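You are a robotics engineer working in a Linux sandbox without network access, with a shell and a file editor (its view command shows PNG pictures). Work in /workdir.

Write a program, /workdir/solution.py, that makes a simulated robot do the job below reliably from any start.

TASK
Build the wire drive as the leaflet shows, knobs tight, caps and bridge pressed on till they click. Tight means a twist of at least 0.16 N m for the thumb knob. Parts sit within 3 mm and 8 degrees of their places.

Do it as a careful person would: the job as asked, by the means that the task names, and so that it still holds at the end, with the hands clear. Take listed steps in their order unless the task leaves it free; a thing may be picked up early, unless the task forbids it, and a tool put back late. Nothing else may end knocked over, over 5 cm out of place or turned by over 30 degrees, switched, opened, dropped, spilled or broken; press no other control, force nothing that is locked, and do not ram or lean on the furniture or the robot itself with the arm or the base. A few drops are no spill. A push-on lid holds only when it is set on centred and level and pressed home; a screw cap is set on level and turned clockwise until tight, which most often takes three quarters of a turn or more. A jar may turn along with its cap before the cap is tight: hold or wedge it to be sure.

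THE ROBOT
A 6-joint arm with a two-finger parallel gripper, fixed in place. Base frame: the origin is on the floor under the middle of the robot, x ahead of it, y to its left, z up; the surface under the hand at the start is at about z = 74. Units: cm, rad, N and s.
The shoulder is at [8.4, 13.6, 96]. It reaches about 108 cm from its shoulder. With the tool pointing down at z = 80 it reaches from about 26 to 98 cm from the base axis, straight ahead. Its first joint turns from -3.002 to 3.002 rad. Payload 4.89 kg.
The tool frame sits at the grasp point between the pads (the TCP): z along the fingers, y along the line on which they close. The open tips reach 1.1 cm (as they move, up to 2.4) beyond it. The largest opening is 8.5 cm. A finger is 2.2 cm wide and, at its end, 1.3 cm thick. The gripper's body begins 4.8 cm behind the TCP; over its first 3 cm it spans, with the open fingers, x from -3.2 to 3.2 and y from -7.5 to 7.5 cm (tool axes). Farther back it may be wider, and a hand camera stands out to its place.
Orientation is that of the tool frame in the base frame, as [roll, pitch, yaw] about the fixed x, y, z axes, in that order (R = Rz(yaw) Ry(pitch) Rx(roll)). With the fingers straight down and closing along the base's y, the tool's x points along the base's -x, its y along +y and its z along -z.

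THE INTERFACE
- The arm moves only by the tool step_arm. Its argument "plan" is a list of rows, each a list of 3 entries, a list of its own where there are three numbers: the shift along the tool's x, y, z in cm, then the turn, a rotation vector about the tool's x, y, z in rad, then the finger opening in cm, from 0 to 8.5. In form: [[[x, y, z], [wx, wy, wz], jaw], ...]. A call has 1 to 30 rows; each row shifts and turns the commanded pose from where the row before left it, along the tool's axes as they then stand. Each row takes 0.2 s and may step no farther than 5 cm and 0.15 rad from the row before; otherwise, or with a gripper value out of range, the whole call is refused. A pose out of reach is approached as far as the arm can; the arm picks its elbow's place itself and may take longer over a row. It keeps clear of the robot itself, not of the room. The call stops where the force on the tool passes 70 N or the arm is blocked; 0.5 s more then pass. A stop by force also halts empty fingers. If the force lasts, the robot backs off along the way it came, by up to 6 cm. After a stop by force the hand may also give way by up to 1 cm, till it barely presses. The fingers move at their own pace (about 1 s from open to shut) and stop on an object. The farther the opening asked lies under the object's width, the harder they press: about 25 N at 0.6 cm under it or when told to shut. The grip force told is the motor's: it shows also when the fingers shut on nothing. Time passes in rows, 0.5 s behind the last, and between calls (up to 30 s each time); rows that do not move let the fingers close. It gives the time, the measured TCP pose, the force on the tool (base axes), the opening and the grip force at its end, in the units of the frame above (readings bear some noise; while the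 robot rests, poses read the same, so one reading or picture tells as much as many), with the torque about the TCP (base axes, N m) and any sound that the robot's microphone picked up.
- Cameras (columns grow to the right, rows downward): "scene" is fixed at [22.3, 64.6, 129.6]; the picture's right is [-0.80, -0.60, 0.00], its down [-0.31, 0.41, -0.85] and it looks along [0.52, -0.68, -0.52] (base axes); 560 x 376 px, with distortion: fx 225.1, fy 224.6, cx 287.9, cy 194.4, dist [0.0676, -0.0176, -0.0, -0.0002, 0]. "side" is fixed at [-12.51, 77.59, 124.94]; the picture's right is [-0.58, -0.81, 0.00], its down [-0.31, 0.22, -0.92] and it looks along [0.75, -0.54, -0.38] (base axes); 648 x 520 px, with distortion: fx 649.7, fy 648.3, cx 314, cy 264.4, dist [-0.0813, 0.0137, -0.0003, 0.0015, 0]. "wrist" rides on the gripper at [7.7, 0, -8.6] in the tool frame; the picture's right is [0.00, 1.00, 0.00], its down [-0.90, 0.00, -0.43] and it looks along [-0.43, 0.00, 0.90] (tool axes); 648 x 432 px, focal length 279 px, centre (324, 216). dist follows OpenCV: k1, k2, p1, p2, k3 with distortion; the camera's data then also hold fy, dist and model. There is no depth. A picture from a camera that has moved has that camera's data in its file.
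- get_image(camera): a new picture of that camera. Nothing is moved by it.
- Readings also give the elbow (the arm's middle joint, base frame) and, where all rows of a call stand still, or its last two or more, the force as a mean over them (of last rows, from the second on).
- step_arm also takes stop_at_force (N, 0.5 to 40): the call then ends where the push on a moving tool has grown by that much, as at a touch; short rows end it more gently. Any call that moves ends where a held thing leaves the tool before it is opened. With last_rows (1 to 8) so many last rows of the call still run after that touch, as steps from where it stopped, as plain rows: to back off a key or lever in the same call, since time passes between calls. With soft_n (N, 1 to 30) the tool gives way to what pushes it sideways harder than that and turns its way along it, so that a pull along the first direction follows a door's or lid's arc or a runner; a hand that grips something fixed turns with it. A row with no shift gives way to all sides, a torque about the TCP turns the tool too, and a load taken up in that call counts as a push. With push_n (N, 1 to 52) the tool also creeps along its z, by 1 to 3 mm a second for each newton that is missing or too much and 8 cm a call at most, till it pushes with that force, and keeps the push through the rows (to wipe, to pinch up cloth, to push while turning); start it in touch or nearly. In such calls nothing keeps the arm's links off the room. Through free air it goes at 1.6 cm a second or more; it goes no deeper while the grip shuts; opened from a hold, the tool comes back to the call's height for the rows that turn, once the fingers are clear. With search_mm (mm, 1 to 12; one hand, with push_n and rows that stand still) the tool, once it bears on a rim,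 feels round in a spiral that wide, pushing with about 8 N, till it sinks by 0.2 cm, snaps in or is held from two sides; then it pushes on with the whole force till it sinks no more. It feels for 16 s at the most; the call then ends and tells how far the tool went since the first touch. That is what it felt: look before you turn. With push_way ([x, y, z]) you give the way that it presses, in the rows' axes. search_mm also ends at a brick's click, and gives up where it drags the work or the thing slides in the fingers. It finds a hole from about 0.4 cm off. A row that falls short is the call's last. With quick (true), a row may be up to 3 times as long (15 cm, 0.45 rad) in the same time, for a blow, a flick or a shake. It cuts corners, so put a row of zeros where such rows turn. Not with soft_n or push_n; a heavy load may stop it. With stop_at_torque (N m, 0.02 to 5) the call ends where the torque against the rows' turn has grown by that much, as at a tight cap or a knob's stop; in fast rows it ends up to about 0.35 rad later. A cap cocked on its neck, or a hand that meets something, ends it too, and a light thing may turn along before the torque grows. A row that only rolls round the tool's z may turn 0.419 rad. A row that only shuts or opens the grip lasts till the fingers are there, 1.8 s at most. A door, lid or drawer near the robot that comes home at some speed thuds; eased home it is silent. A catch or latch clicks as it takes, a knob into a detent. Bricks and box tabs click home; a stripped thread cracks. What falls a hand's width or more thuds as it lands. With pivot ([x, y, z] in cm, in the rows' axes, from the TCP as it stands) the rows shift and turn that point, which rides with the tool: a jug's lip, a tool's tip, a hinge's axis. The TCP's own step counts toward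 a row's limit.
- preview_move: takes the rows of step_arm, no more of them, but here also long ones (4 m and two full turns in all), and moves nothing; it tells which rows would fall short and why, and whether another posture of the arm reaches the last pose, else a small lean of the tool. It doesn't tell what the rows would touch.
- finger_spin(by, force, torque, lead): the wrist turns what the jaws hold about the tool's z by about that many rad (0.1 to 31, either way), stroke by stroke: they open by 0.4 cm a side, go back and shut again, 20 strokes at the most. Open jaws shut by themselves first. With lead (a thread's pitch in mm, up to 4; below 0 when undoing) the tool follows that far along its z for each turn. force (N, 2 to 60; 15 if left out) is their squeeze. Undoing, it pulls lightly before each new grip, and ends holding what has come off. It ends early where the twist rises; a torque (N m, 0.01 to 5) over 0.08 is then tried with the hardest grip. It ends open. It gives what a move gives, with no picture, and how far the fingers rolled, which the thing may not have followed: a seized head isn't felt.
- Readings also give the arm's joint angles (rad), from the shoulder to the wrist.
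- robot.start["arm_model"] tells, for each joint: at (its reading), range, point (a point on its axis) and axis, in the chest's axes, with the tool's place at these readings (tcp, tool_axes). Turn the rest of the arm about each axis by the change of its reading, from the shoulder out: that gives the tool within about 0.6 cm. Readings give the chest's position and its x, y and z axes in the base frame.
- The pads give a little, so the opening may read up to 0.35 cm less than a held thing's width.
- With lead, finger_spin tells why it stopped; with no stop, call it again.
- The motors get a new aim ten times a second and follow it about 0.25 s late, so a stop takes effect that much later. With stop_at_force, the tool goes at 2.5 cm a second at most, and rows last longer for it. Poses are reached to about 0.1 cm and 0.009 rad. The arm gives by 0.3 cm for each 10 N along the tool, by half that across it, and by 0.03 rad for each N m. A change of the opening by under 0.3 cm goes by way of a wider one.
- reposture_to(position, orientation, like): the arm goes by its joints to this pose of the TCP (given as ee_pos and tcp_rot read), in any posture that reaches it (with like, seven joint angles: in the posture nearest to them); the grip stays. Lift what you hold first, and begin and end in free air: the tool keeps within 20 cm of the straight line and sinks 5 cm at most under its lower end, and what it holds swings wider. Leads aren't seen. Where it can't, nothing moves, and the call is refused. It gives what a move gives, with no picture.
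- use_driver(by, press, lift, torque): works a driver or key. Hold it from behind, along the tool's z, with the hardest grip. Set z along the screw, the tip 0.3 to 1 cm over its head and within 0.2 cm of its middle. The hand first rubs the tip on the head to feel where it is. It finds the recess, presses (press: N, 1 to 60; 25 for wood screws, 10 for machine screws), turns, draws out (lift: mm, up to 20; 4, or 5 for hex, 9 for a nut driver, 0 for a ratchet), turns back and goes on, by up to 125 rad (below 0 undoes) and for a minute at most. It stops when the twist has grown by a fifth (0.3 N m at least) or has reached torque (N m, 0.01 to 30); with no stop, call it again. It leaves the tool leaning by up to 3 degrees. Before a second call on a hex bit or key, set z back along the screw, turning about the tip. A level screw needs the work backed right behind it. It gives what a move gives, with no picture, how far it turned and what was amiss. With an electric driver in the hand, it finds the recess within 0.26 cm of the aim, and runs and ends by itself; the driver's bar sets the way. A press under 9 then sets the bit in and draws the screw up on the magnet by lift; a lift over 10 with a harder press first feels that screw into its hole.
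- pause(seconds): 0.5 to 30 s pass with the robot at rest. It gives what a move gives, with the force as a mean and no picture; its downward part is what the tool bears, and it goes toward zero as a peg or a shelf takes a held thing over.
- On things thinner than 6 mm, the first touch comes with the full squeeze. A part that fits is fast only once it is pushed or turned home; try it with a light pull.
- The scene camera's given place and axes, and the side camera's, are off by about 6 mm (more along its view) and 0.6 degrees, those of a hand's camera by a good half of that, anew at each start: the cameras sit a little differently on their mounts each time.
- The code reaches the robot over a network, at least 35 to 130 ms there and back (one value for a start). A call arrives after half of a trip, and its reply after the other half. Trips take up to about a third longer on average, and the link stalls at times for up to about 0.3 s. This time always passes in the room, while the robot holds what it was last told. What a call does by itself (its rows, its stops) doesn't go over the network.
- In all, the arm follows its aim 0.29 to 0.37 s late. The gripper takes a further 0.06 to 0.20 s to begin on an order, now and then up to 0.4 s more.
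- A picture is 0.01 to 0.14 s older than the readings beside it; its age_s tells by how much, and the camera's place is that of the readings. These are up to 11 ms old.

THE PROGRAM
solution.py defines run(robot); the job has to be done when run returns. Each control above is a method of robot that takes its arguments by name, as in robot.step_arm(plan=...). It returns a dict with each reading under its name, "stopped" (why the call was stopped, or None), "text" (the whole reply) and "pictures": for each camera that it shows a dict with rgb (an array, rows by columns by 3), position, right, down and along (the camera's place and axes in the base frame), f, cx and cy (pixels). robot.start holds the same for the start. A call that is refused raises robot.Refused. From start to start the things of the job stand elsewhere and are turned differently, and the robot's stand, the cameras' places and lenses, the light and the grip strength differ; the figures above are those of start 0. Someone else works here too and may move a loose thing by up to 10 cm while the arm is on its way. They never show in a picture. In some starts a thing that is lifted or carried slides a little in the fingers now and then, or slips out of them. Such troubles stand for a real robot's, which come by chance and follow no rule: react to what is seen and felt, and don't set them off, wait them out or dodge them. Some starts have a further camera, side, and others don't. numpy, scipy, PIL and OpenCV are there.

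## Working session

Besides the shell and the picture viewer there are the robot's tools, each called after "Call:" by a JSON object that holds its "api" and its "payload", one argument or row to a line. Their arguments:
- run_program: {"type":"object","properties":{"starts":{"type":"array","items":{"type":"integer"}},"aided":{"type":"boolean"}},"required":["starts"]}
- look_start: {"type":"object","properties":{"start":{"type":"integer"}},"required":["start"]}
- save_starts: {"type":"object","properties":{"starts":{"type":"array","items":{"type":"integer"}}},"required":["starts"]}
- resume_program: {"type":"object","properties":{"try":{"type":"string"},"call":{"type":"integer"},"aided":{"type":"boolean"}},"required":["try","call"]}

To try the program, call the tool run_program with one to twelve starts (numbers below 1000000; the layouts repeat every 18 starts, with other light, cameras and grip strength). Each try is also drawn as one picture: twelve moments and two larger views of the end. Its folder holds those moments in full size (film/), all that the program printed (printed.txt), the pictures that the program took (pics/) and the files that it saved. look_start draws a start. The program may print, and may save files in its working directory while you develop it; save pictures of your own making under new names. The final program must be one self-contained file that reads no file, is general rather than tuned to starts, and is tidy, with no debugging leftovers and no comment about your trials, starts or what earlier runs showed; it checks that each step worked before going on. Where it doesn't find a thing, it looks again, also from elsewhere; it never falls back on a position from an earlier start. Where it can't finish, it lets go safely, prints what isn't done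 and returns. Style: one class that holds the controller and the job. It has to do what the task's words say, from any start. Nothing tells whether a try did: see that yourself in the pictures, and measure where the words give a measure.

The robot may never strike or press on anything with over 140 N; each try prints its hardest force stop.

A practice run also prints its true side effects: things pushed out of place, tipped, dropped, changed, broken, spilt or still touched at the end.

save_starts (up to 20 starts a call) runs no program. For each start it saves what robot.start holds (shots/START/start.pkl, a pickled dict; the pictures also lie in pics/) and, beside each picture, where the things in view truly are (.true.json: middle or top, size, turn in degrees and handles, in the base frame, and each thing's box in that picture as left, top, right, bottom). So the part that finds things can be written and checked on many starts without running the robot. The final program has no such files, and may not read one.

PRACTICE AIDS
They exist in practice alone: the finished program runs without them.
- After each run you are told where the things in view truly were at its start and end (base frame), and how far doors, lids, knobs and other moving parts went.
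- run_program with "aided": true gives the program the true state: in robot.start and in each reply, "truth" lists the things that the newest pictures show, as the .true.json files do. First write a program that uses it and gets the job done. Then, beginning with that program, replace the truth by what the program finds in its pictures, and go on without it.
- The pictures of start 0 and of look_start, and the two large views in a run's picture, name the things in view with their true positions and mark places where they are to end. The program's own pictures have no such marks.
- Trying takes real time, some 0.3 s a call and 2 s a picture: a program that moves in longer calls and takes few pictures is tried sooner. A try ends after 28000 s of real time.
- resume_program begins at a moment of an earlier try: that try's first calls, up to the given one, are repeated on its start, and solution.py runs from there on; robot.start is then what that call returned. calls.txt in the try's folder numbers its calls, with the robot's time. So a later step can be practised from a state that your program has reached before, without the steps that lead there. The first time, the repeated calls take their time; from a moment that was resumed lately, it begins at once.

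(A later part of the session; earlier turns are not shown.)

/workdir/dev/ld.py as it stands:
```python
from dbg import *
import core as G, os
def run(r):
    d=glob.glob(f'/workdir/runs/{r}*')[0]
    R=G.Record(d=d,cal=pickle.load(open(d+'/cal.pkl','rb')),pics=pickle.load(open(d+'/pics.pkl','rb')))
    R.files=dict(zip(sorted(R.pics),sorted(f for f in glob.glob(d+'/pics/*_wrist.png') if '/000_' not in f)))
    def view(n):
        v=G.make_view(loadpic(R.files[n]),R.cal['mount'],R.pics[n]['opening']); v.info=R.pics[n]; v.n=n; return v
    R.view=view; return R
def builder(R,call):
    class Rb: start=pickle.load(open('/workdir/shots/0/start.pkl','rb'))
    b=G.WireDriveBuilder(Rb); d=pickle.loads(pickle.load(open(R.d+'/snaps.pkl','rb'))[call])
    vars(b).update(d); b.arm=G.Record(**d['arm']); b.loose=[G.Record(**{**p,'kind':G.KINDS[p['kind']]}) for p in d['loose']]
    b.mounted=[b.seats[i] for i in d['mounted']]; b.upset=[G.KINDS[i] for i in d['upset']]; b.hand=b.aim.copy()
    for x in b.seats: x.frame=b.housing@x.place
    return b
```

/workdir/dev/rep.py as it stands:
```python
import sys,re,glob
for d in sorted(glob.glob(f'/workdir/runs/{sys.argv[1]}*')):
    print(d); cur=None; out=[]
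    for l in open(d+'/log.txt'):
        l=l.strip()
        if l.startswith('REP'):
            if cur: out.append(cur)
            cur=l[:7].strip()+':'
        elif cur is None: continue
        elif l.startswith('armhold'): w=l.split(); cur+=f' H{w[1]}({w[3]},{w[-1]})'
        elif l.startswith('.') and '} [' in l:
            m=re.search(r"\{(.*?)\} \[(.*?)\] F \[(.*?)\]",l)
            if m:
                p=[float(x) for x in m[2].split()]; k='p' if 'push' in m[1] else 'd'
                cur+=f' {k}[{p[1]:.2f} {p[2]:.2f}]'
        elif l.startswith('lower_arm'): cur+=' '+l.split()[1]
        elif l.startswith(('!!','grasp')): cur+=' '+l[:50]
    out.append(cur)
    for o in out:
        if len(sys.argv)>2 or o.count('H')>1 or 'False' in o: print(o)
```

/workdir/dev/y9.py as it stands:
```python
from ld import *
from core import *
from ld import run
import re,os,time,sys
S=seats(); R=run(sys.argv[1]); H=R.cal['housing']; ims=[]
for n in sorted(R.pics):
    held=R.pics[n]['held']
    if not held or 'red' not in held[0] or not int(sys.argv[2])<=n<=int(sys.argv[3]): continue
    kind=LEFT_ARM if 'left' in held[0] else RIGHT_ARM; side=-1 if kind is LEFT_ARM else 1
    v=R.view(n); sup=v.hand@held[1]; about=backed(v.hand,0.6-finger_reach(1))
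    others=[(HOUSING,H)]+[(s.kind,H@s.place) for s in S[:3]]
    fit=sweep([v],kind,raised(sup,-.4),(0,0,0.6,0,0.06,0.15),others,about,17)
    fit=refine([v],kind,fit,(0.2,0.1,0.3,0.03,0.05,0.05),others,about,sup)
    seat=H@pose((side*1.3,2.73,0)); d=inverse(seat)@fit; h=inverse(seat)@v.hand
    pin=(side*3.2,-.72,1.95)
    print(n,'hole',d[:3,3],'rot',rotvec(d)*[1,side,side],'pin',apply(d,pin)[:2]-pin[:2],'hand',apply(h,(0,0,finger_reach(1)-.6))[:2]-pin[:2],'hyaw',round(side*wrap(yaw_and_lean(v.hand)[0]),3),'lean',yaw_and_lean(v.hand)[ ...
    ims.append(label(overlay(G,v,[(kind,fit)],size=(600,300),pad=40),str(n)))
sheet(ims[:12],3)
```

Call:
{"api": "run_program", "payload": {
  "starts": [130,126]
}}

```text
start 130: the program ran to its end; ended at 1225 s after 672 calls; force stops 0; side effects: none; picture: runs/028_start130/film.png
truly, at the start (base frame, cm): inlet guide middle [41.5, 23.4, 75.3], turned 123.0 degrees; middle guide middle [69.8, 6.4, 75.3], turned 54.0 degrees; outlet guide middle [72.5, -32.8, 75.3], turned -5.0 degrees; drive roll middle [46.9, 40.2, 74.6], turned 169.0 degrees; left red arm middle [66.8, 17.6, 75.7], turned -110.0 degrees; pressure roll middle [62.2, 38.7, 74.6], turned 179.0 degrees; tensioner middle [43.2, 65.5, 74.9], turned 90.0 degrees; drive roll middle [56.1, -16.0, 74.6], turned -76.0 degrees; right red arm middle [79.3, -22.8, 75.7], turned -64.0 degrees; pressure roll middle [69.5, -9.5, 74.6], turned 80.0 degrees; tensioner middle [56.1, -30.3, 74.9], turned 169.0 degrees; thumb knob middle [49.9, 14.1, 75.0], turned -108.0 degrees; yellow cap middle [51.7, 37.6, 74.6], turned 95.0 degrees; thumb knob middle [61.8, -13.1, 75.0], turned 159.0 degrees; yellow cap middle [47.0, 3.4, 74.6], turned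 -166.0 degrees; green bridge middle [64.8, 30.8, 74.8], turned -75.0 degrees
truly, at the end (base frame, cm): inlet guide middle [56.7, 19.9, 78.3], turned -90.0 degrees; middle guide middle [56.7, 10.0, 78.3], turned 90.0 degrees; outlet guide middle [56.7, 0.1, 78.3], turned 90.0 degrees; drive roll middle [46.9, 40.2, 74.6], turned 169.0 degrees; left red arm middle [38.3, 13.0, 75.7], turned -42.0 degrees; pressure roll middle [62.2, 38.7, 74.6], turned 179.0 degrees; tensioner middle [43.2, 65.5, 74.9], turned 90.0 degrees; drive roll middle [56.1, -16.0, 74.6], turned -76.0 degrees; right red arm middle [59.2, 5.0, 78.7], turned -90.0 degrees; pressure roll middle [69.5, -9.5, 74.6], turned 80.0 degrees; tensioner middle [56.1, -30.3, 74.9], turned 169.0 degrees; thumb knob middle [49.9, 14.1, 75.0], turned -108.0 degrees; yellow cap middle [51.7, 37.6, 74.6], turned 95.0 degrees; thumb knob middle [61.8, -13.1, 75.0], turned 159.0 degrees; yellow cap middle [47.0, 3.4, 74.6], turned -166.0 degrees; green bridge middle [64.8, 30.8, 74.8], turned -75.0 degrees
the left red arm did not go onto its seat
the left red arm did not go onto its seat
the left red arm is not on its seat

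start 126: the program ran to its end; ended at 1133 s after 616 calls; force stops 0; side effects: none; picture: runs/028_start126/film.png
truly, at the start (base frame, cm): inlet guide middle [74.4, 53.7, 75.3], turned -41.0 degrees; middle guide middle [63.3, 2.7, 75.3], turned -35.0 degrees; outlet guide middle [74.5, 19.0, 75.3], turned 164.0 degrees; drive roll middle [44.7, 41.6, 74.6], turned -28.0 degrees; left red arm middle [73.4, 30.6, 75.7], turned 8.0 degrees; pressure roll middle [63.2, 52.4, 74.6], turned -133.0 degrees; tensioner middle [58.0, 45.1, 74.9], turned 90.0 degrees; drive roll middle [47.5, -12.1, 74.6], turned 169.0 degrees; right red arm middle [49.1, 25.4, 75.7], turned 57.0 degrees; pressure roll middle [76.8, -6.3, 74.6], turned 83.0 degrees; tensioner middle [70.7, -20.9, 74.9], turned 161.0 degrees; thumb knob middle [85.1, 47.3, 75.0], turned -97.0 degrees; yellow cap middle [60.6, 37.6, 74.6], turned -60.0 degrees; thumb knob middle [56.3, -7.5, 75.0], turned 23.0 degrees; yellow cap middle [58.6, -2.8, 74.6], turned -95.0 degrees; green bridge middle [78.2, 43.1, 74.8], turned -159.0 degrees
truly, at the end (base frame, cm): inlet guide middle [61.7, 29.9, 78.3], turned -90.0 degrees; middle guide middle [61.7, 20.0, 78.3], turned -90.0 degrees; outlet guide middle [61.7, 10.1, 78.3], turned 90.0 degrees; drive roll middle [44.7, 41.6, 74.6], turned -28.0 degrees; left red arm middle [64.3, 25.0, 78.7], turned -90.0 degrees; pressure roll middle [63.2, 52.4, 74.6], turned -133.0 degrees; tensioner middle [58.0, 45.1, 74.9], turned 90.0 degrees; drive roll middle [47.5, -12.1, 74.6], turned 169.0 degrees; right red arm middle [64.3, 15.0, 78.7], turned -90.0 degrees; pressure roll middle [76.8, -6.3, 74.6], turned 83.0 degrees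; tensioner middle [70.7, -20.9, 74.9], turned 161.0 degrees; thumb knob middle [85.1, 47.3, 75.0], turned -97.0 degrees; yellow cap middle [60.6, 37.6, 74.6], turned -60.0 degrees; thumb knob middle [56.3, -7.5, 75.0], turned 23.0 degrees; yellow cap middle [58.6, -2.8, 74.6], turned -95.0 degrees; green bridge middle [78.2, 43.1, 74.8], turned -159.0 degrees
the left red arm slipped out of the fingers
the left red arm did not go onto its seat
the right red arm did not go onto its seat
```

```bash
cd /workdir/dev; python rep.py 028
```

```text
/workdir/runs/028_start126
REP 4 [: H189(0.73,-0.06) d[-0.03 0.32] H194(0.8,-0.29) d[0.24 -0.00] True
REP 6 [: H206(0.77,-0.0) d[-0.06 0.37] H211(0.68,-0.24) d[0.17 -0.03] True
REP 10: H248(0.78,-0.15) d[-0.03 0.32] H256(0.72,-0.22) d[0.07 -0.03] True
REP 11: H261(0.72,0.36) d[0.02 2.88] p[0.09 2.88] d[0.12 2.87] p[0.09 2.86] d[0.13 2.80] False H277(0.78,0.03) d[0.12 0.66] H284(0.72,0.28) d[-0.29 -0.04] True
REP 12: H289(0.75,-0.11) d[-0.03 0.53] H293(0.73,-0.22) d[0.13 0.52] H296(0.75,-0.02) d[0.08 0.54] H299(0.75,-0.06) d[0.06 0.52] H302(0.73,0.04) d[0.04 0.49] H305(0.74,-0.08) d[0.09 0.51] H308(0.73,0.01) d[0.04 0.53] False H311(0.77,0.05) d[0.03 0.48] H316(0.74,-0.1) d[0.12 0.45] H319(0.73,-0.15) d[0.09 0.48] H322(0.77,0.08) d[0.06 0.43] H325(0.73,-0.16) d[0.09 0.48] H328(0.73,-0.0) d[0.09 0.41] H331(0.76,0.06) d[0.05 0.40] False !! 333 insert the left red arm did not go onto its
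REP 14: H347(0.78,0.0) d[-0.09 0.46] H355(0.75,-0.11) d[-0.07 0.55] H358(0.75,-0.07) d[-0.13 0.45] H361(0.76,-0.08) d[-0.12 0.51] H364(0.72,-0.09) d[-0.07 0.57] H367(0.73,0.07) d[-0.13 0.53] H370(0.74,0.04) d[-0.19 0.41] False H373(0.79,-0.09) d[0.05 2.93] p[-0.05 2.54] d[-0.16 -0.03] True
REP 0 [: H413(0.8,-0.04) d[-0.07 0.44] H421(0.79,-0.13) d[0.04 0.01] True
REP 3 [: H445(0.81,-0.25) d[0.06 0.41] H452(0.82,0.28) d[-0.17 -0.11] True
REP 4 [: H457(0.83,0.02) d[-0.17 2.85] p[-0.11 2.83] d[-0.11 2.77] p[-0.17 2.75] d[-0.17 2.72] False H469(0.79,0.31) d[0.16 -0.04] True
REP 6 [: H489(0.87,0.04) d[0.02 2.91] p[0.03 2.89] d[-0.05 2.88] p[-0.05 2.89] d[0.01 2.85] False H503(0.86,-0.12) d[-0.05 2.93] p[-0.05 2.92] d[-0.06 2.93] p[-0.07 2.92] d[-0.07 2.91] False !! 518 insert the right red arm did not go onto it
REP 14: H573(0.87,0.04) d[0.13 2.89] p[0.11 2.88] d[0.11 2.83] p[0.12 2.84] d[0.08 2.82] False H585(0.87,0.04) d[0.04 2.74] p[-0.01 2.18] d[0.04 -0.07] True
/workdir/runs/028_start130
REP 2 [: H163(0.8,-0.11) d[0.08 0.45] H169(0.74,0.31) d[-0.09 -0.05] True
REP 3 [: H174(0.81,0.06) d[-0.20 0.43] H179(0.72,-0.67) d[0.40 0.47] H182(0.74,0.13) d[0.02 -0.01] True
REP 5 [: H197(0.8,0.1) d[0.03 0.50] H201(0.75,-0.1) d[0.23 0.03] True
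REP 7 [: H215(0.82,0.01) d[0.20 0.59] H222(0.69,0.59) d[-0.39 -0.01] True
REP 8 [: H227(0.79,-0.45) d[0.04 0.37] H231(0.77,0.07) d[0.05 0.58] H234(0.73,0.11) d[0.02 -0.06] True
REP 10: H248(0.78,-0.13) d[0.12 2.94] p[0.11 2.93] d[0.21 2.89] p[0.16 2.89] d[0.20 2.88] False H261(0.78,0.27) d[-0.00 2.94] p[-0.02 2.93] d[-0.01 2.91] p[-0.03 2.90] d[-0.02 2.87] False !! 274 insert the left red arm did not go onto its
REP 12: H286(0.79,0.04) d[0.05 2.97] p[0.09 2.96] d[0.14 2.91] p[0.07 2.91] d[0.08 2.90] False H299(0.8,0.07) d[0.13 0.58] H304(0.75,0.43) d[-0.18 0.41] H307(0.76,-0.0) d[-0.06 -0.02] True
REP 14: H320(0.81,-0.08) d[0.01 0.44] H328(0.74,0.15) d[0.02 0.36] H331(0.77,0.06) d[-0.01 -0.02] True
REP 15: H336(0.78,0.15) d[-0.04 0.39] H340(0.75,0.01) d[-0.06 0.32] H343(0.77,-0.07) d[-0.06 0.41] H346(0.7,0.19) d[-0.03 0.44] H349(0.74,0.03) d[-0.06 0.37] H352(0.75,-0.01) d[-0.02 0.40] H355(0.75,-0.04) d[-0.05 0.32] False H358(0.74,-0.18) d[0.13 0.58] H362(0.72,0.27) d[-0.01 0.58] H365(0.74,0.07) d[-0.08 0.42] H368(0.73,0.0) d[-0.00 0.38] H371(0.73,0.0) d[-0.03 0.41] H374(0.76,-0.06) d[-0.02 0.43] H377(0.73,0.1) d[-0.01 0.47] False !! 379 insert the left red arm did not go onto its !! 401 inspect the left red arm is not on its seat grasp t 774.9 <right red arm [ 79.4 -23.2  74.7] u
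REP 1 [: H421(0.82,0.08) d[-0.01 2.88] p[0.00 2.88] d[-0.04 2.82] p[-0.03 2.82] d[0.03 2.75] False H434(0.83,0.23) True
REP 8 [: H491(0.83,-0.11) d[0.02 0.40] H499(0.8,-0.01) d[0.09 0.40] H502(0.8,-0.06) d[0.17 0.45] H505(0.81,0.02) d[0.08 0.45] H508(0.8,0.02) d[0.09 0.44] H511(0.81,-0.12) d[0.14 0.44] H514(0.84,0.05) d[0.09 -0.03] True
REP 9 [: H519(0.84,-0.06) d[-0.06 0.47] H526(0.8,-0.27) d[0.21 -0.03] True
REP 10: H531(0.85,-0.04) d[-0.01 2.86] p[0.05 2.79] d[-0.02 0.49] H542(0.82,-0.02) d[0.11 0.58] H545(0.84,-0.07) d[0.09 0.48] H548(0.84,0.0) d[0.03 0.57] H551(0.8,-0.09) d[0.08 0.52] H554(0.83,0.07) d[0.05 0.52] H557(0.83,-0.18) d[0.16 0.51] False H560(0.81,0.02) d[0.02 0.44] H568(0.84,-0.13) d[0.11 0.46] H571(0.81,-0.12) d[0.13 0.45] H574(0.82,0.04) d[0.08 0.41] H577(0.82,0.04) d[0.13 -0.03] True
REP 11: H582(0.84,-0.01) d[0.07 0.53] H589(0.82,0.25) d[-0.02 -0.06] True
REP 12: H594(0.84,0.01) d[-0.00 2.88] p[0.00 2.85] d[-0.04 0.52] H604(0.81,-0.3) d[0.15 0.43] H607(0.82,-0.11) d[0.28 -0.04] True
REP 13: H612(0.82,0.28) d[0.10 0.47] H620(0.83,-0.03) d[0.17 0.50] H623(0.85,0.12) d[0.09 0.49] H626(0.82,-0.06) d[0.11 0.40] H629(0.81,-0.1) d[0.15 0.48] H632(0.84,0.1) d[0.09 0.45] H635(0.82,-0.08) d[0.17 0.43] False H638(0.81,0.03) d[0.14 -0.04] True
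```

```bash
cd /workdir/dev; python y9.py 028_start126 186 212 | cut -c1-200; python y9.py 028_start126 288 331 | cut -c1-200;  sed -n '/REP 12/,/REP 13/p' ../runs/028_start126/log.txt | head -30 | cut -c1-150
```

```text
189 hole [0.123 0.029 4.472] rot [ 0.004  0.003 -0.02 ] pin [ 0.132 -0.043] hand [ 0.097 -0.119] hyaw 0.004 lean [-0.007  0.01 ] pin in hand [-0.076 -0.033  1.89 ] 0.74
194 hole [-0.05  -0.012  0.845] rot [-0.029  0.002 -0.048] pin [-0.017 -0.108] hand [-0.041 -0.216] hyaw 0.022 lean [-0.006  0.009] pin in hand [-0.108 -0.021  1.813] 0.80
199 hole [-0.092 -0.151  4.416] rot [ 0.009 -0.005  0.065] pin [-0.123  0.039] hand [-0.182 -0.018] hyaw 0.077 lean [-0.005 -0.003] pin in hand [-0.062 -0.054  1.872] 0.77
206 hole [-0.017  0.005  4.388] rot [ 0.017 -0.008  0.01 ] pin [-0.008  0.002] hand [-0.059 -0.034] hyaw 0.024 lean [-0.    -0.008] pin in hand [-0.037 -0.051  1.864] 0.78
211 hole [0.044 0.041 0.787] rot [-0.    -0.011 -0.033] pin [ 0.092 -0.064] hand [ 0.034 -0.108] hyaw 0.024 lean [-0.004 -0.003] pin in hand [-0.045 -0.058  1.833] 0.71
289 hole [0.081 0.114 4.539] rot [ 0.026  0.    -0.049] pin [ 0.121 -0.094] hand [ 0.085 -0.101] hyaw 0.024 lean [-0.004  0.025] pin in hand [-0.003 -0.037  1.625] 0.77
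293 hole [-0.032  0.038  1.122] rot [-0.005 -0.002 -0.063] pin [ 0.023 -0.154] hand [-0.031 -0.187] hyaw 0.055 lean [-0.01   0.036] pin in hand [-0.027 -0.055  1.601] 0.74
296 hole [-0.013  0.042  0.971] rot [-0.003 -0.012 -0.037] pin [ 0.04  -0.072] hand [-0.041 -0.084] hyaw 0.054 lean [-0.003  0.038] pin in hand [-0.007 -0.081  1.588] 0.74
299 hole [-0.029  0.026  0.998] rot [-0.009 -0.012 -0.038] pin [ 0.024 -0.079] hand [-0.059 -0.097] hyaw 0.055 lean [-0.007  0.037] pin in hand [-0.013 -0.084  1.583] 0.74
302 hole [-0.027  0.063  1.071] rot [-0.003 -0.005 -0.028] pin [ 0.003 -0.023] hand [-0.062 -0.033] hyaw 0.056 lean [-0.007  0.038] pin in hand [-0.004 -0.066  1.597] 0.76
305 hole [-0.011  0.022  1.012] rot [-0.006 -0.013 -0.042] pin [ 0.047 -0.103] hand [-0.027 -0.112] hyaw 0.054 lean [-0.004  0.037] pin in hand [-0.004 -0.076  1.583] 0.74
308 hole [-0.009  0.071  1.03 ] rot [-0.004 -0.015 -0.034] pin [ 0.047 -0.031] hand [-0.034 -0.031] hyaw 0.054 lean [-0.004  0.037] pin in hand [ 0.005 -0.082  1.58 ] 0.75
311 hole [-0.134  0.111  3.857] rot [ 0.01  -0.01  -0.028] pin [-0.092 -0.002] hand [-0.14   0.007] hyaw 0.054 lean [-0.003  0.038] pin in hand [ 0.014 -0.05   1.607] 0.81
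316 hole [-0.023  0.058  1.072] rot [-0.009 -0.008 -0.048] pin [ 0.03  -0.078] hand [-0.04  -0.084] hyaw 0.065 lean [-0.008  0.038] pin in hand [ 0.    -0.072  1.572] 0.76
319 hole [-0.019  0.033  0.998] rot [-0.009 -0.004 -0.051] pin [ 0.029 -0.116] hand [-0.029 -0.118] hyaw 0.064 lean [-0.009  0.037] pin in hand [ 0.004 -0.061  1.571] 0.75
322 hole [-0.005  0.067  1.02 ] rot [-0.014 -0.01  -0.022] pin [0.031 0.021] hand [-0.042  0.021] hyaw 0.067 lean [-0.005  0.035] pin in hand [ 0.004 -0.074  1.577] 0.79
325 hole [-0.032  0.009  0.957] rot [-0.012 -0.007 -0.047] pin [ 0.018 -0.121] hand [-0.034 -0.12 ] hyaw 0.065 lean [-0.005  0.032] pin in hand [ 0.006 -0.054  1.56 ] 0.74
328 hole [-0.014  0.046  0.905] rot [-0.019 -0.011 -0.033] pin [ 0.033 -0.026] hand [-0.031 -0.026] hyaw 0.065 lean [-0.002  0.035] pin in hand [ 0.005 -0.065  1.564] 0.75
331 hole [-0.014  0.038  0.864] rot [-0.018 -0.013 -0.021] pin [0.028 0.002] hand [-0.038  0.008] hyaw 0.065 lean [-0.001  0.034] pin in hand [ 0.011 -0.067  1.563] 0.79
REP 12 [-0.02 -0.06  0.23]
 armhold 289 True 0.75 [-0.12  0.04 -0.02] [-0.   -0.11 -0.36] off -0.11
  . 291 step_arm {'stop_at_force': 8} [ 0.05 -0.03  0.53] F [2.4, -1.9, -0.8] w 1.0 touch 
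  armhold 293 True 0.73 [-0.12  0.04 -0.01] [-0.    0.09 -0.39] off -0.22
  . 294 step_arm {'stop_at_force': 8} [0.01 0.13 0.52] F [-0.2, -0.5, 1.1] w 1.0 touch 
  armhold 296 True 0.75 [ 0.1  -0.03  0.  ] [0.   0.02 0.28] off -0.02
  . 297 step_arm {'stop_at_force': 8} [0.03 0.08 0.54] F [-0.2, -1.1, -0.3] w 1.0 touch 
  armhold 299 True 0.75 [ 0.02 -0.   -0.01] [-0.    0.06  0.01] off -0.06
  . 300 step_arm {'stop_at_force': 8} [0.03 0.06 0.52] F [-0.1, -1.3, -0.2] w 1.0 touch 
  armhold 302 True 0.73 [ 0.   -0.    0.02] [ 0.   -0.06  0.04] off 0.04
  . 303 step_arm {'stop_at_force': 8} [0.05 0.04 0.49] F [0.6, -0.6, 0.1] w 1.0 touch 
  armhold 305 True 0.74 [-0.03  0.01 -0.01] [-0.   -0.01 -0.1 ] off -0.08
  . 306 step_arm {'stop_at_force': 8} [-0.    0.09  0.51] F [0.0, -1.4, -0.1] w 1.0 touch 
  armhold 308 True 0.73 [ 0.03 -0.01  0.  ] [-0.   -0.    0.09] off 0.01
  . 309 step_arm {'stop_at_force': 8} [0.04 0.04 0.53] F [-0.3, -3.5, 0.6] w 1.0 touch 
 lower_arm False [0.04 0.04 0.53] [-0.3, -3.5, 0.6] yaw 10
 armhold 311 True 0.77 [-0.  0.  0.] [-0.   -0.07  0.  ] off 0.05
  . 314 step_arm {'stop_at_force': 8} [0.05 0.03 0.48] F [0.1, -0.6, -0.4] w 1.0 touch 
  armhold 316 True 0.74 [-0.07  0.03 -0.02] [ 0.    0.07 -0.25] off -0.1
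  . 317 step_arm {'stop_at_force': 8} [0.07 0.12 0.45] F [1.1, 0.4, 0.4] w 1.0 touch 
  armhold 319 True 0.73 [-0.01  0.01  0.  ] [-0.    0.06 -0.06] off -0.15
  . 320 step_arm {'stop_at_force': 8} [0.03 0.09 0.48] F [0.9, -0.2, -1.3] w 1.0 touch 
  armhold 322 True 0.77 [ 0.1  -0.03  0.01] [0.   0.03 0.28] off 0.08
  . 323 step_arm {'stop_at_force': 8} [0.03 0.06 0.43] F [0.7, -1.0, 0.4] w 1.0 touch 
  armhold 325 True 0.73 [-0.08  0.03 -0.02] [-0.   -0.   -0.26] off -0.16
  . 326 step_arm {'stop_at_force': 8} [0.01 0.09 0.48] F [-0.5, -1.5, 0.1] w 1.0 touch 
  armhold 328 True 0.73 [ 0.05 -0.02  0.01] [0.   0.04 0.14] off -0.0
  . 329 step_arm {'stop_at_force': 8} [0.01 0.09 0.41] F [-3.2, -3.7, -0.7] w 1.0 touch 
  armhold 331 True 0.76 [ 0.05 -0.01 -0.  ] [0.   0.02 0.12] off 0.06
  . 332 step_arm {'stop_at_force': 8} [0.04 0.05 0.4 ] F [0.2, -0.3, 0.2] w 1.0 touch 
```

View /workdir/a.png

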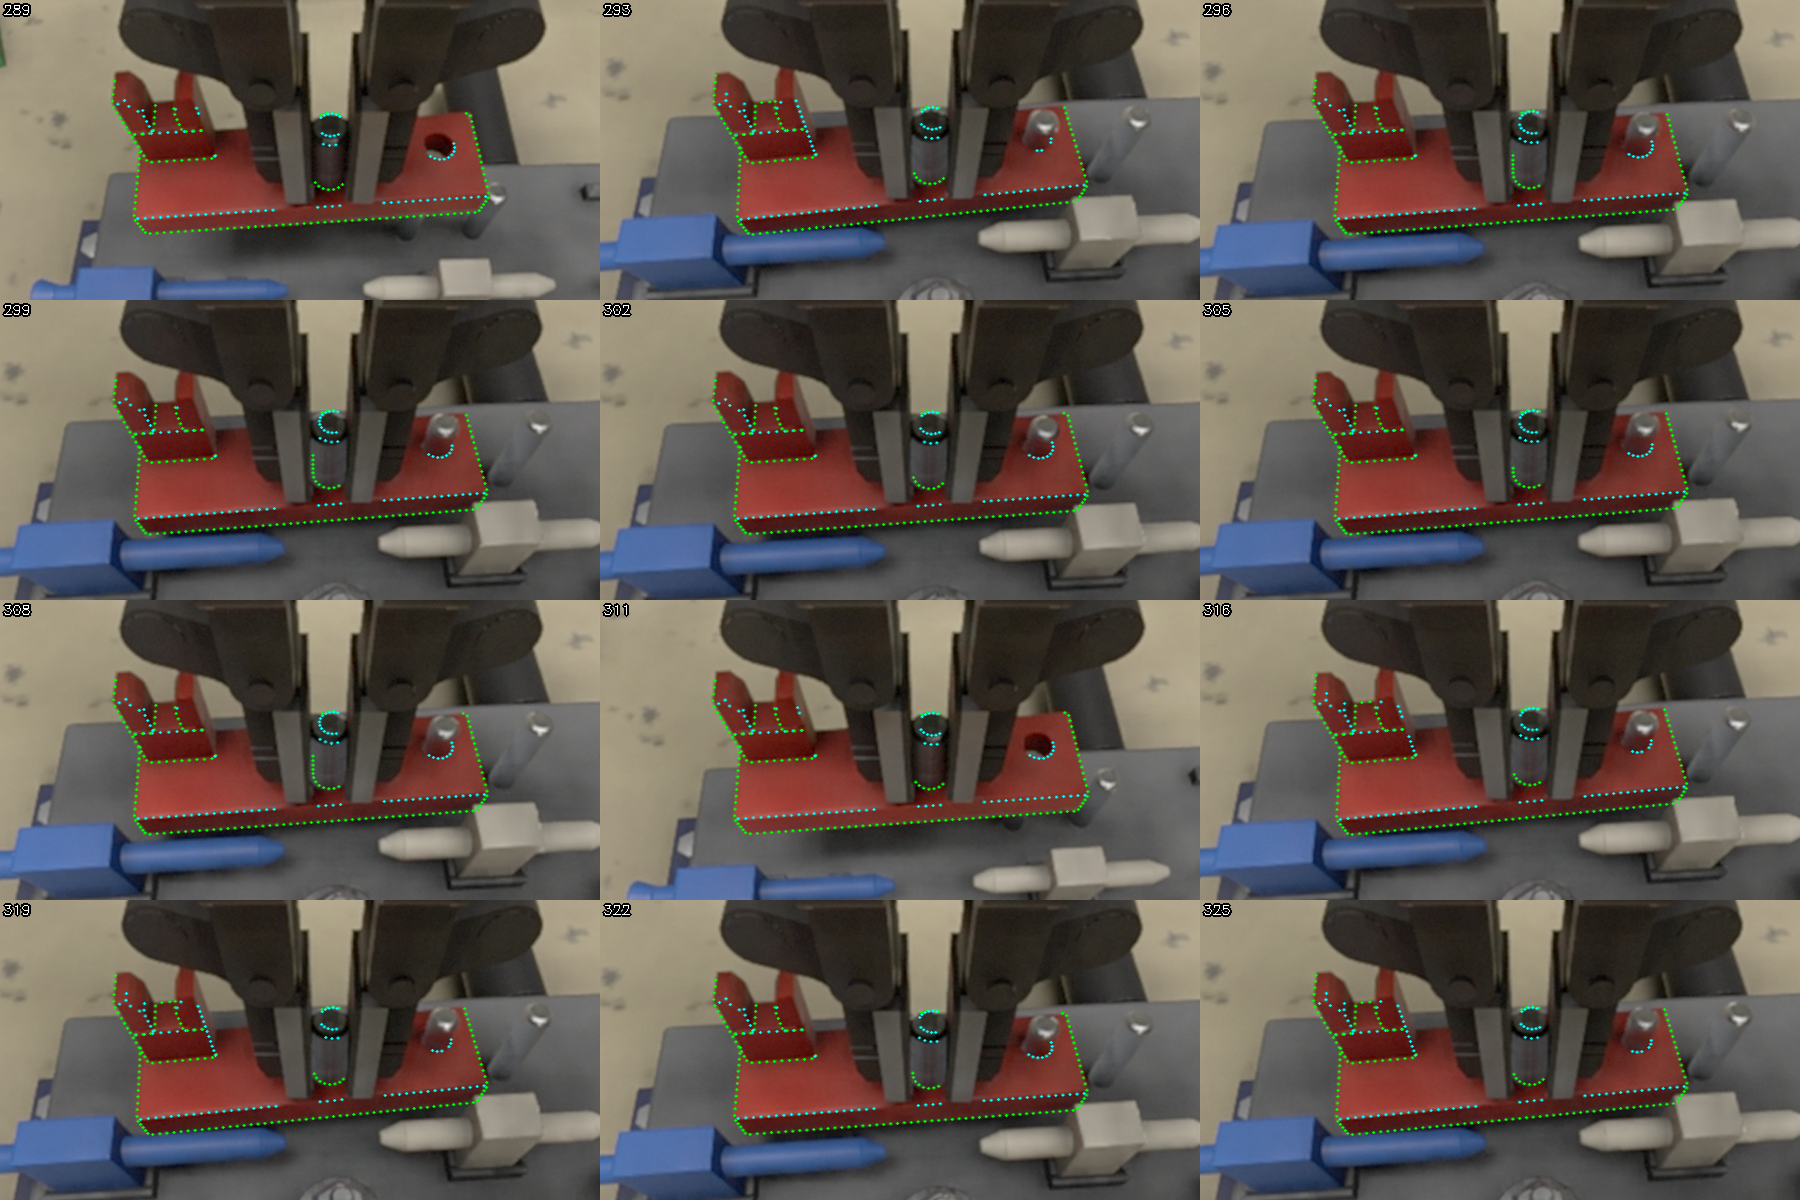

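```bash
cd /workdir/runs; for d in 028*; do echo $d; awk '/^REP/{h=$0;n=0} /lower_arm False/{print h, "|", $0}' $d/log.txt | cut -c1-120; done; sed -n '/grasp t 774/,$p' 028_start130/log.txt | sed -n '/REP 1 /,/REP 2/p' | cut -c1-140;  sed -n '/REP 6/,/REP 7/p' 028_start126/log.txt | tail -22 | cut -c1-140
```

```text
028_start126
REP 11 [-0.01  0.1   0.03] |  lower_arm False [0.02 0.13 2.8 ] [-1.6, 0.3, 4.7] yaw -1
REP 12 [-0.02 -0.06  0.23] |  lower_arm False [0.04 0.04 0.53] [-0.3, -3.5, 0.6] yaw 10
REP 12 [-0.02 -0.06  0.23] |  lower_arm False [0.04 0.05 0.4 ] [0.2, -0.3, 0.2] yaw 1
REP 14 [ 0.01  0.11 -0.2 ] |  lower_arm False [ 0.02 -0.19  0.41] [-0.5, 0.4, -1.1] yaw -13
REP 4 [-0.11 -0.09 -0.21] |  lower_arm False [ 0.12 -0.17  2.72] [-0.1, -0.9, 2.8] yaw -1
REP 6 [-0.13  0.04  0.12] |  lower_arm False [-0.18  0.01  2.85] [1.1, 1.3, 2.0] yaw -2
REP 6 [-0.13  0.04  0.12] |  lower_arm False [-0.1  -0.07  2.91] [-0.4, 0.0, 2.1] yaw -2
REP 14 [-0.17  0.02 -0.13] |  lower_arm False [-0.01  0.08  2.82] [1.0, -0.1, 2.2] yaw 5
028_start130
REP 10 [0.06 0.01 0.08] |  lower_arm False [0.12 0.2  2.88] [0.0, -0.2, 0.8] yaw -1
REP 10 [0.06 0.01 0.08] |  lower_arm False [ 0.11 -0.02  2.87] [1.6, -0.8, 2.0] yaw 3
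REP 12 [ 0.06  0.03 -0.09] |  lower_arm False [0.09 0.08 2.9 ] [0.8, 0.5, 2.1] yaw 2
REP 15 [ 0.04  0.04 -0.23] |  lower_arm False [-0.07 -0.05  0.32] [1.1, -0.1, -0.8] yaw 5
REP 15 [ 0.04  0.04 -0.23] |  lower_arm False [ 0.01 -0.01  0.47] [-0.1, 1.1, 0.5] yaw -8
REP 1 [0 0 0] |  lower_arm False [0.28 0.03 2.75] [0.3, -1.2, 4.7] yaw -1
REP 10 [-0.01 -0.02 -0.24] |  lower_arm False [-0.02  0.16  0.51] [0.3, 2.8, -1.2] yaw -30
REP 13 [ 0.02 -0.05 -0.22] |  lower_arm False [-0.07  0.17  0.43] [-0.6, 0.9, 1.6] yaw -23
REP 1 [0 0 0]
 armhold 421 True 0.82 [-0.11 -0.01  0.01] [ 0.   -0.18  0.17] off 0.08
  . 424 step_arm {'stop_at_force': 8} [ 0.23 -0.01  2.88] F [-0.8, -0.7, -0.5] w 1.01 touch 
  . 425 step_arm {'push_n': 7} [0.23 0.   2.88] F [-1.1, -0.9, 4.0] w 1.01  
   . 428 step_arm {'stop_at_force': 9} [ 0.26 -0.04  2.82] F [-0.2, -2.6, 3.2] w 1.01 touch 
  ease_down None [ 0.26 -0.04  2.82] [-0.2, -2.6, 3.2] yaw 0
  . 429 step_arm {'push_n': 7} [ 0.26 -0.03  2.82] F [1.5, 0.1, 4.3] w 1.01  
   . 432 step_arm {'stop_at_force': 9} [0.28 0.03 2.75] F [0.3, -1.2, 4.7] w 1.01 touch 
  ease_down None [0.28 0.03 2.75] [0.3, -1.2, 4.7] yaw -1
 lower_arm False [0.28 0.03 2.75] [0.3, -1.2, 4.7] yaw -1
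 armhold 434 True 0.83 [ 0.08  0.05 -0.1 ] [-0.   -0.25 -0.44] off 0.23
 lower_arm True [-0.03  0.08 -0.08] [-0.5, 2.7, 6.8] yaw 4
REP 2 [0 0 0]
REP 7 [ 0.05 -0.    0.29]
REP 6 [-0.13  0.04  0.12]
 armhold 489 True 0.87 [-0.    0.    0.02] [-0.   -0.17 -0.05] off 0.04
  . 493 step_arm {'stop_at_force': 8} [-0.16  0.02  2.91] F [0.3, -0.6, -0.1] w 0.96 touch 
  . 494 step_arm {'push_n': 7} [-0.16  0.03  2.89] F [-0.4, 0.1, 7.2] w 1.0  
   . 497 step_arm {'stop_at_force': 9} [-0.23 -0.05  2.88] F [1.6, 0.2, 1.4] w 1.0 touch 
  ease_down None [-0.23 -0.05  2.88] [1.6, 0.2, 1.4] yaw -4
  . 498 step_arm {'push_n': 7} [-0.23 -0.05  2.89] F [-0.2, -1.9, 7.8] w 0.94  
   . 501 step_arm {'stop_at_force': 9} [-0.18  0.01  2.85] F [1.1, 1.3, 2.0] w 1.0 touch 
  ease_down None [-0.18  0.01  2.85] [1.1, 1.3, 2.0] yaw -2
 lower_arm False [-0.18  0.01  2.85] [1.1, 1.3, 2.0] yaw -2
 armhold 503 True 0.86 [ 0.07  0.01 -0.05] [ 0.    0.07 -0.14] off -0.12
  . 509 step_arm {'stop_at_force': 8} [-0.06 -0.05  2.93] F [0.7, 0.0, 0.5] w 0.96 touch 
  . 510 step_arm {'push_n': 7} [-0.08 -0.05  2.92] F [-1.0, -1.1, 4.6] w 1.01  
   . 513 step_arm {'stop_at_force': 9} [-0.09 -0.06  2.93] F [-0.2, -1.2, 0.7] w 0.98 touch 
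  ease_down None [-0.09 -0.06  2.93] [-0.2, -1.2, 0.7] yaw -4
  . 514 step_arm {'push_n': 7} [-0.11 -0.07  2.92] F [-1.0, -0.3, 7.5] w 0.98  
   . 517 step_arm {'stop_at_force': 9} [-0.1  -0.07  2.91] F [-0.4, 0.0, 2.1] w 0.99 touch 
  ease_down None [-0.1  -0.07  2.91] [-0.4, 0.0, 2.1] yaw -2
 lower_arm False [-0.1  -0.07  2.91] [-0.4, 0.0, 2.1] yaw -2
 !! 518 insert the right red arm did not go onto its seat [63.91 15.72 84.41] t 956.0 None
REP 7 [-0.09 -0.04  0.05]
```

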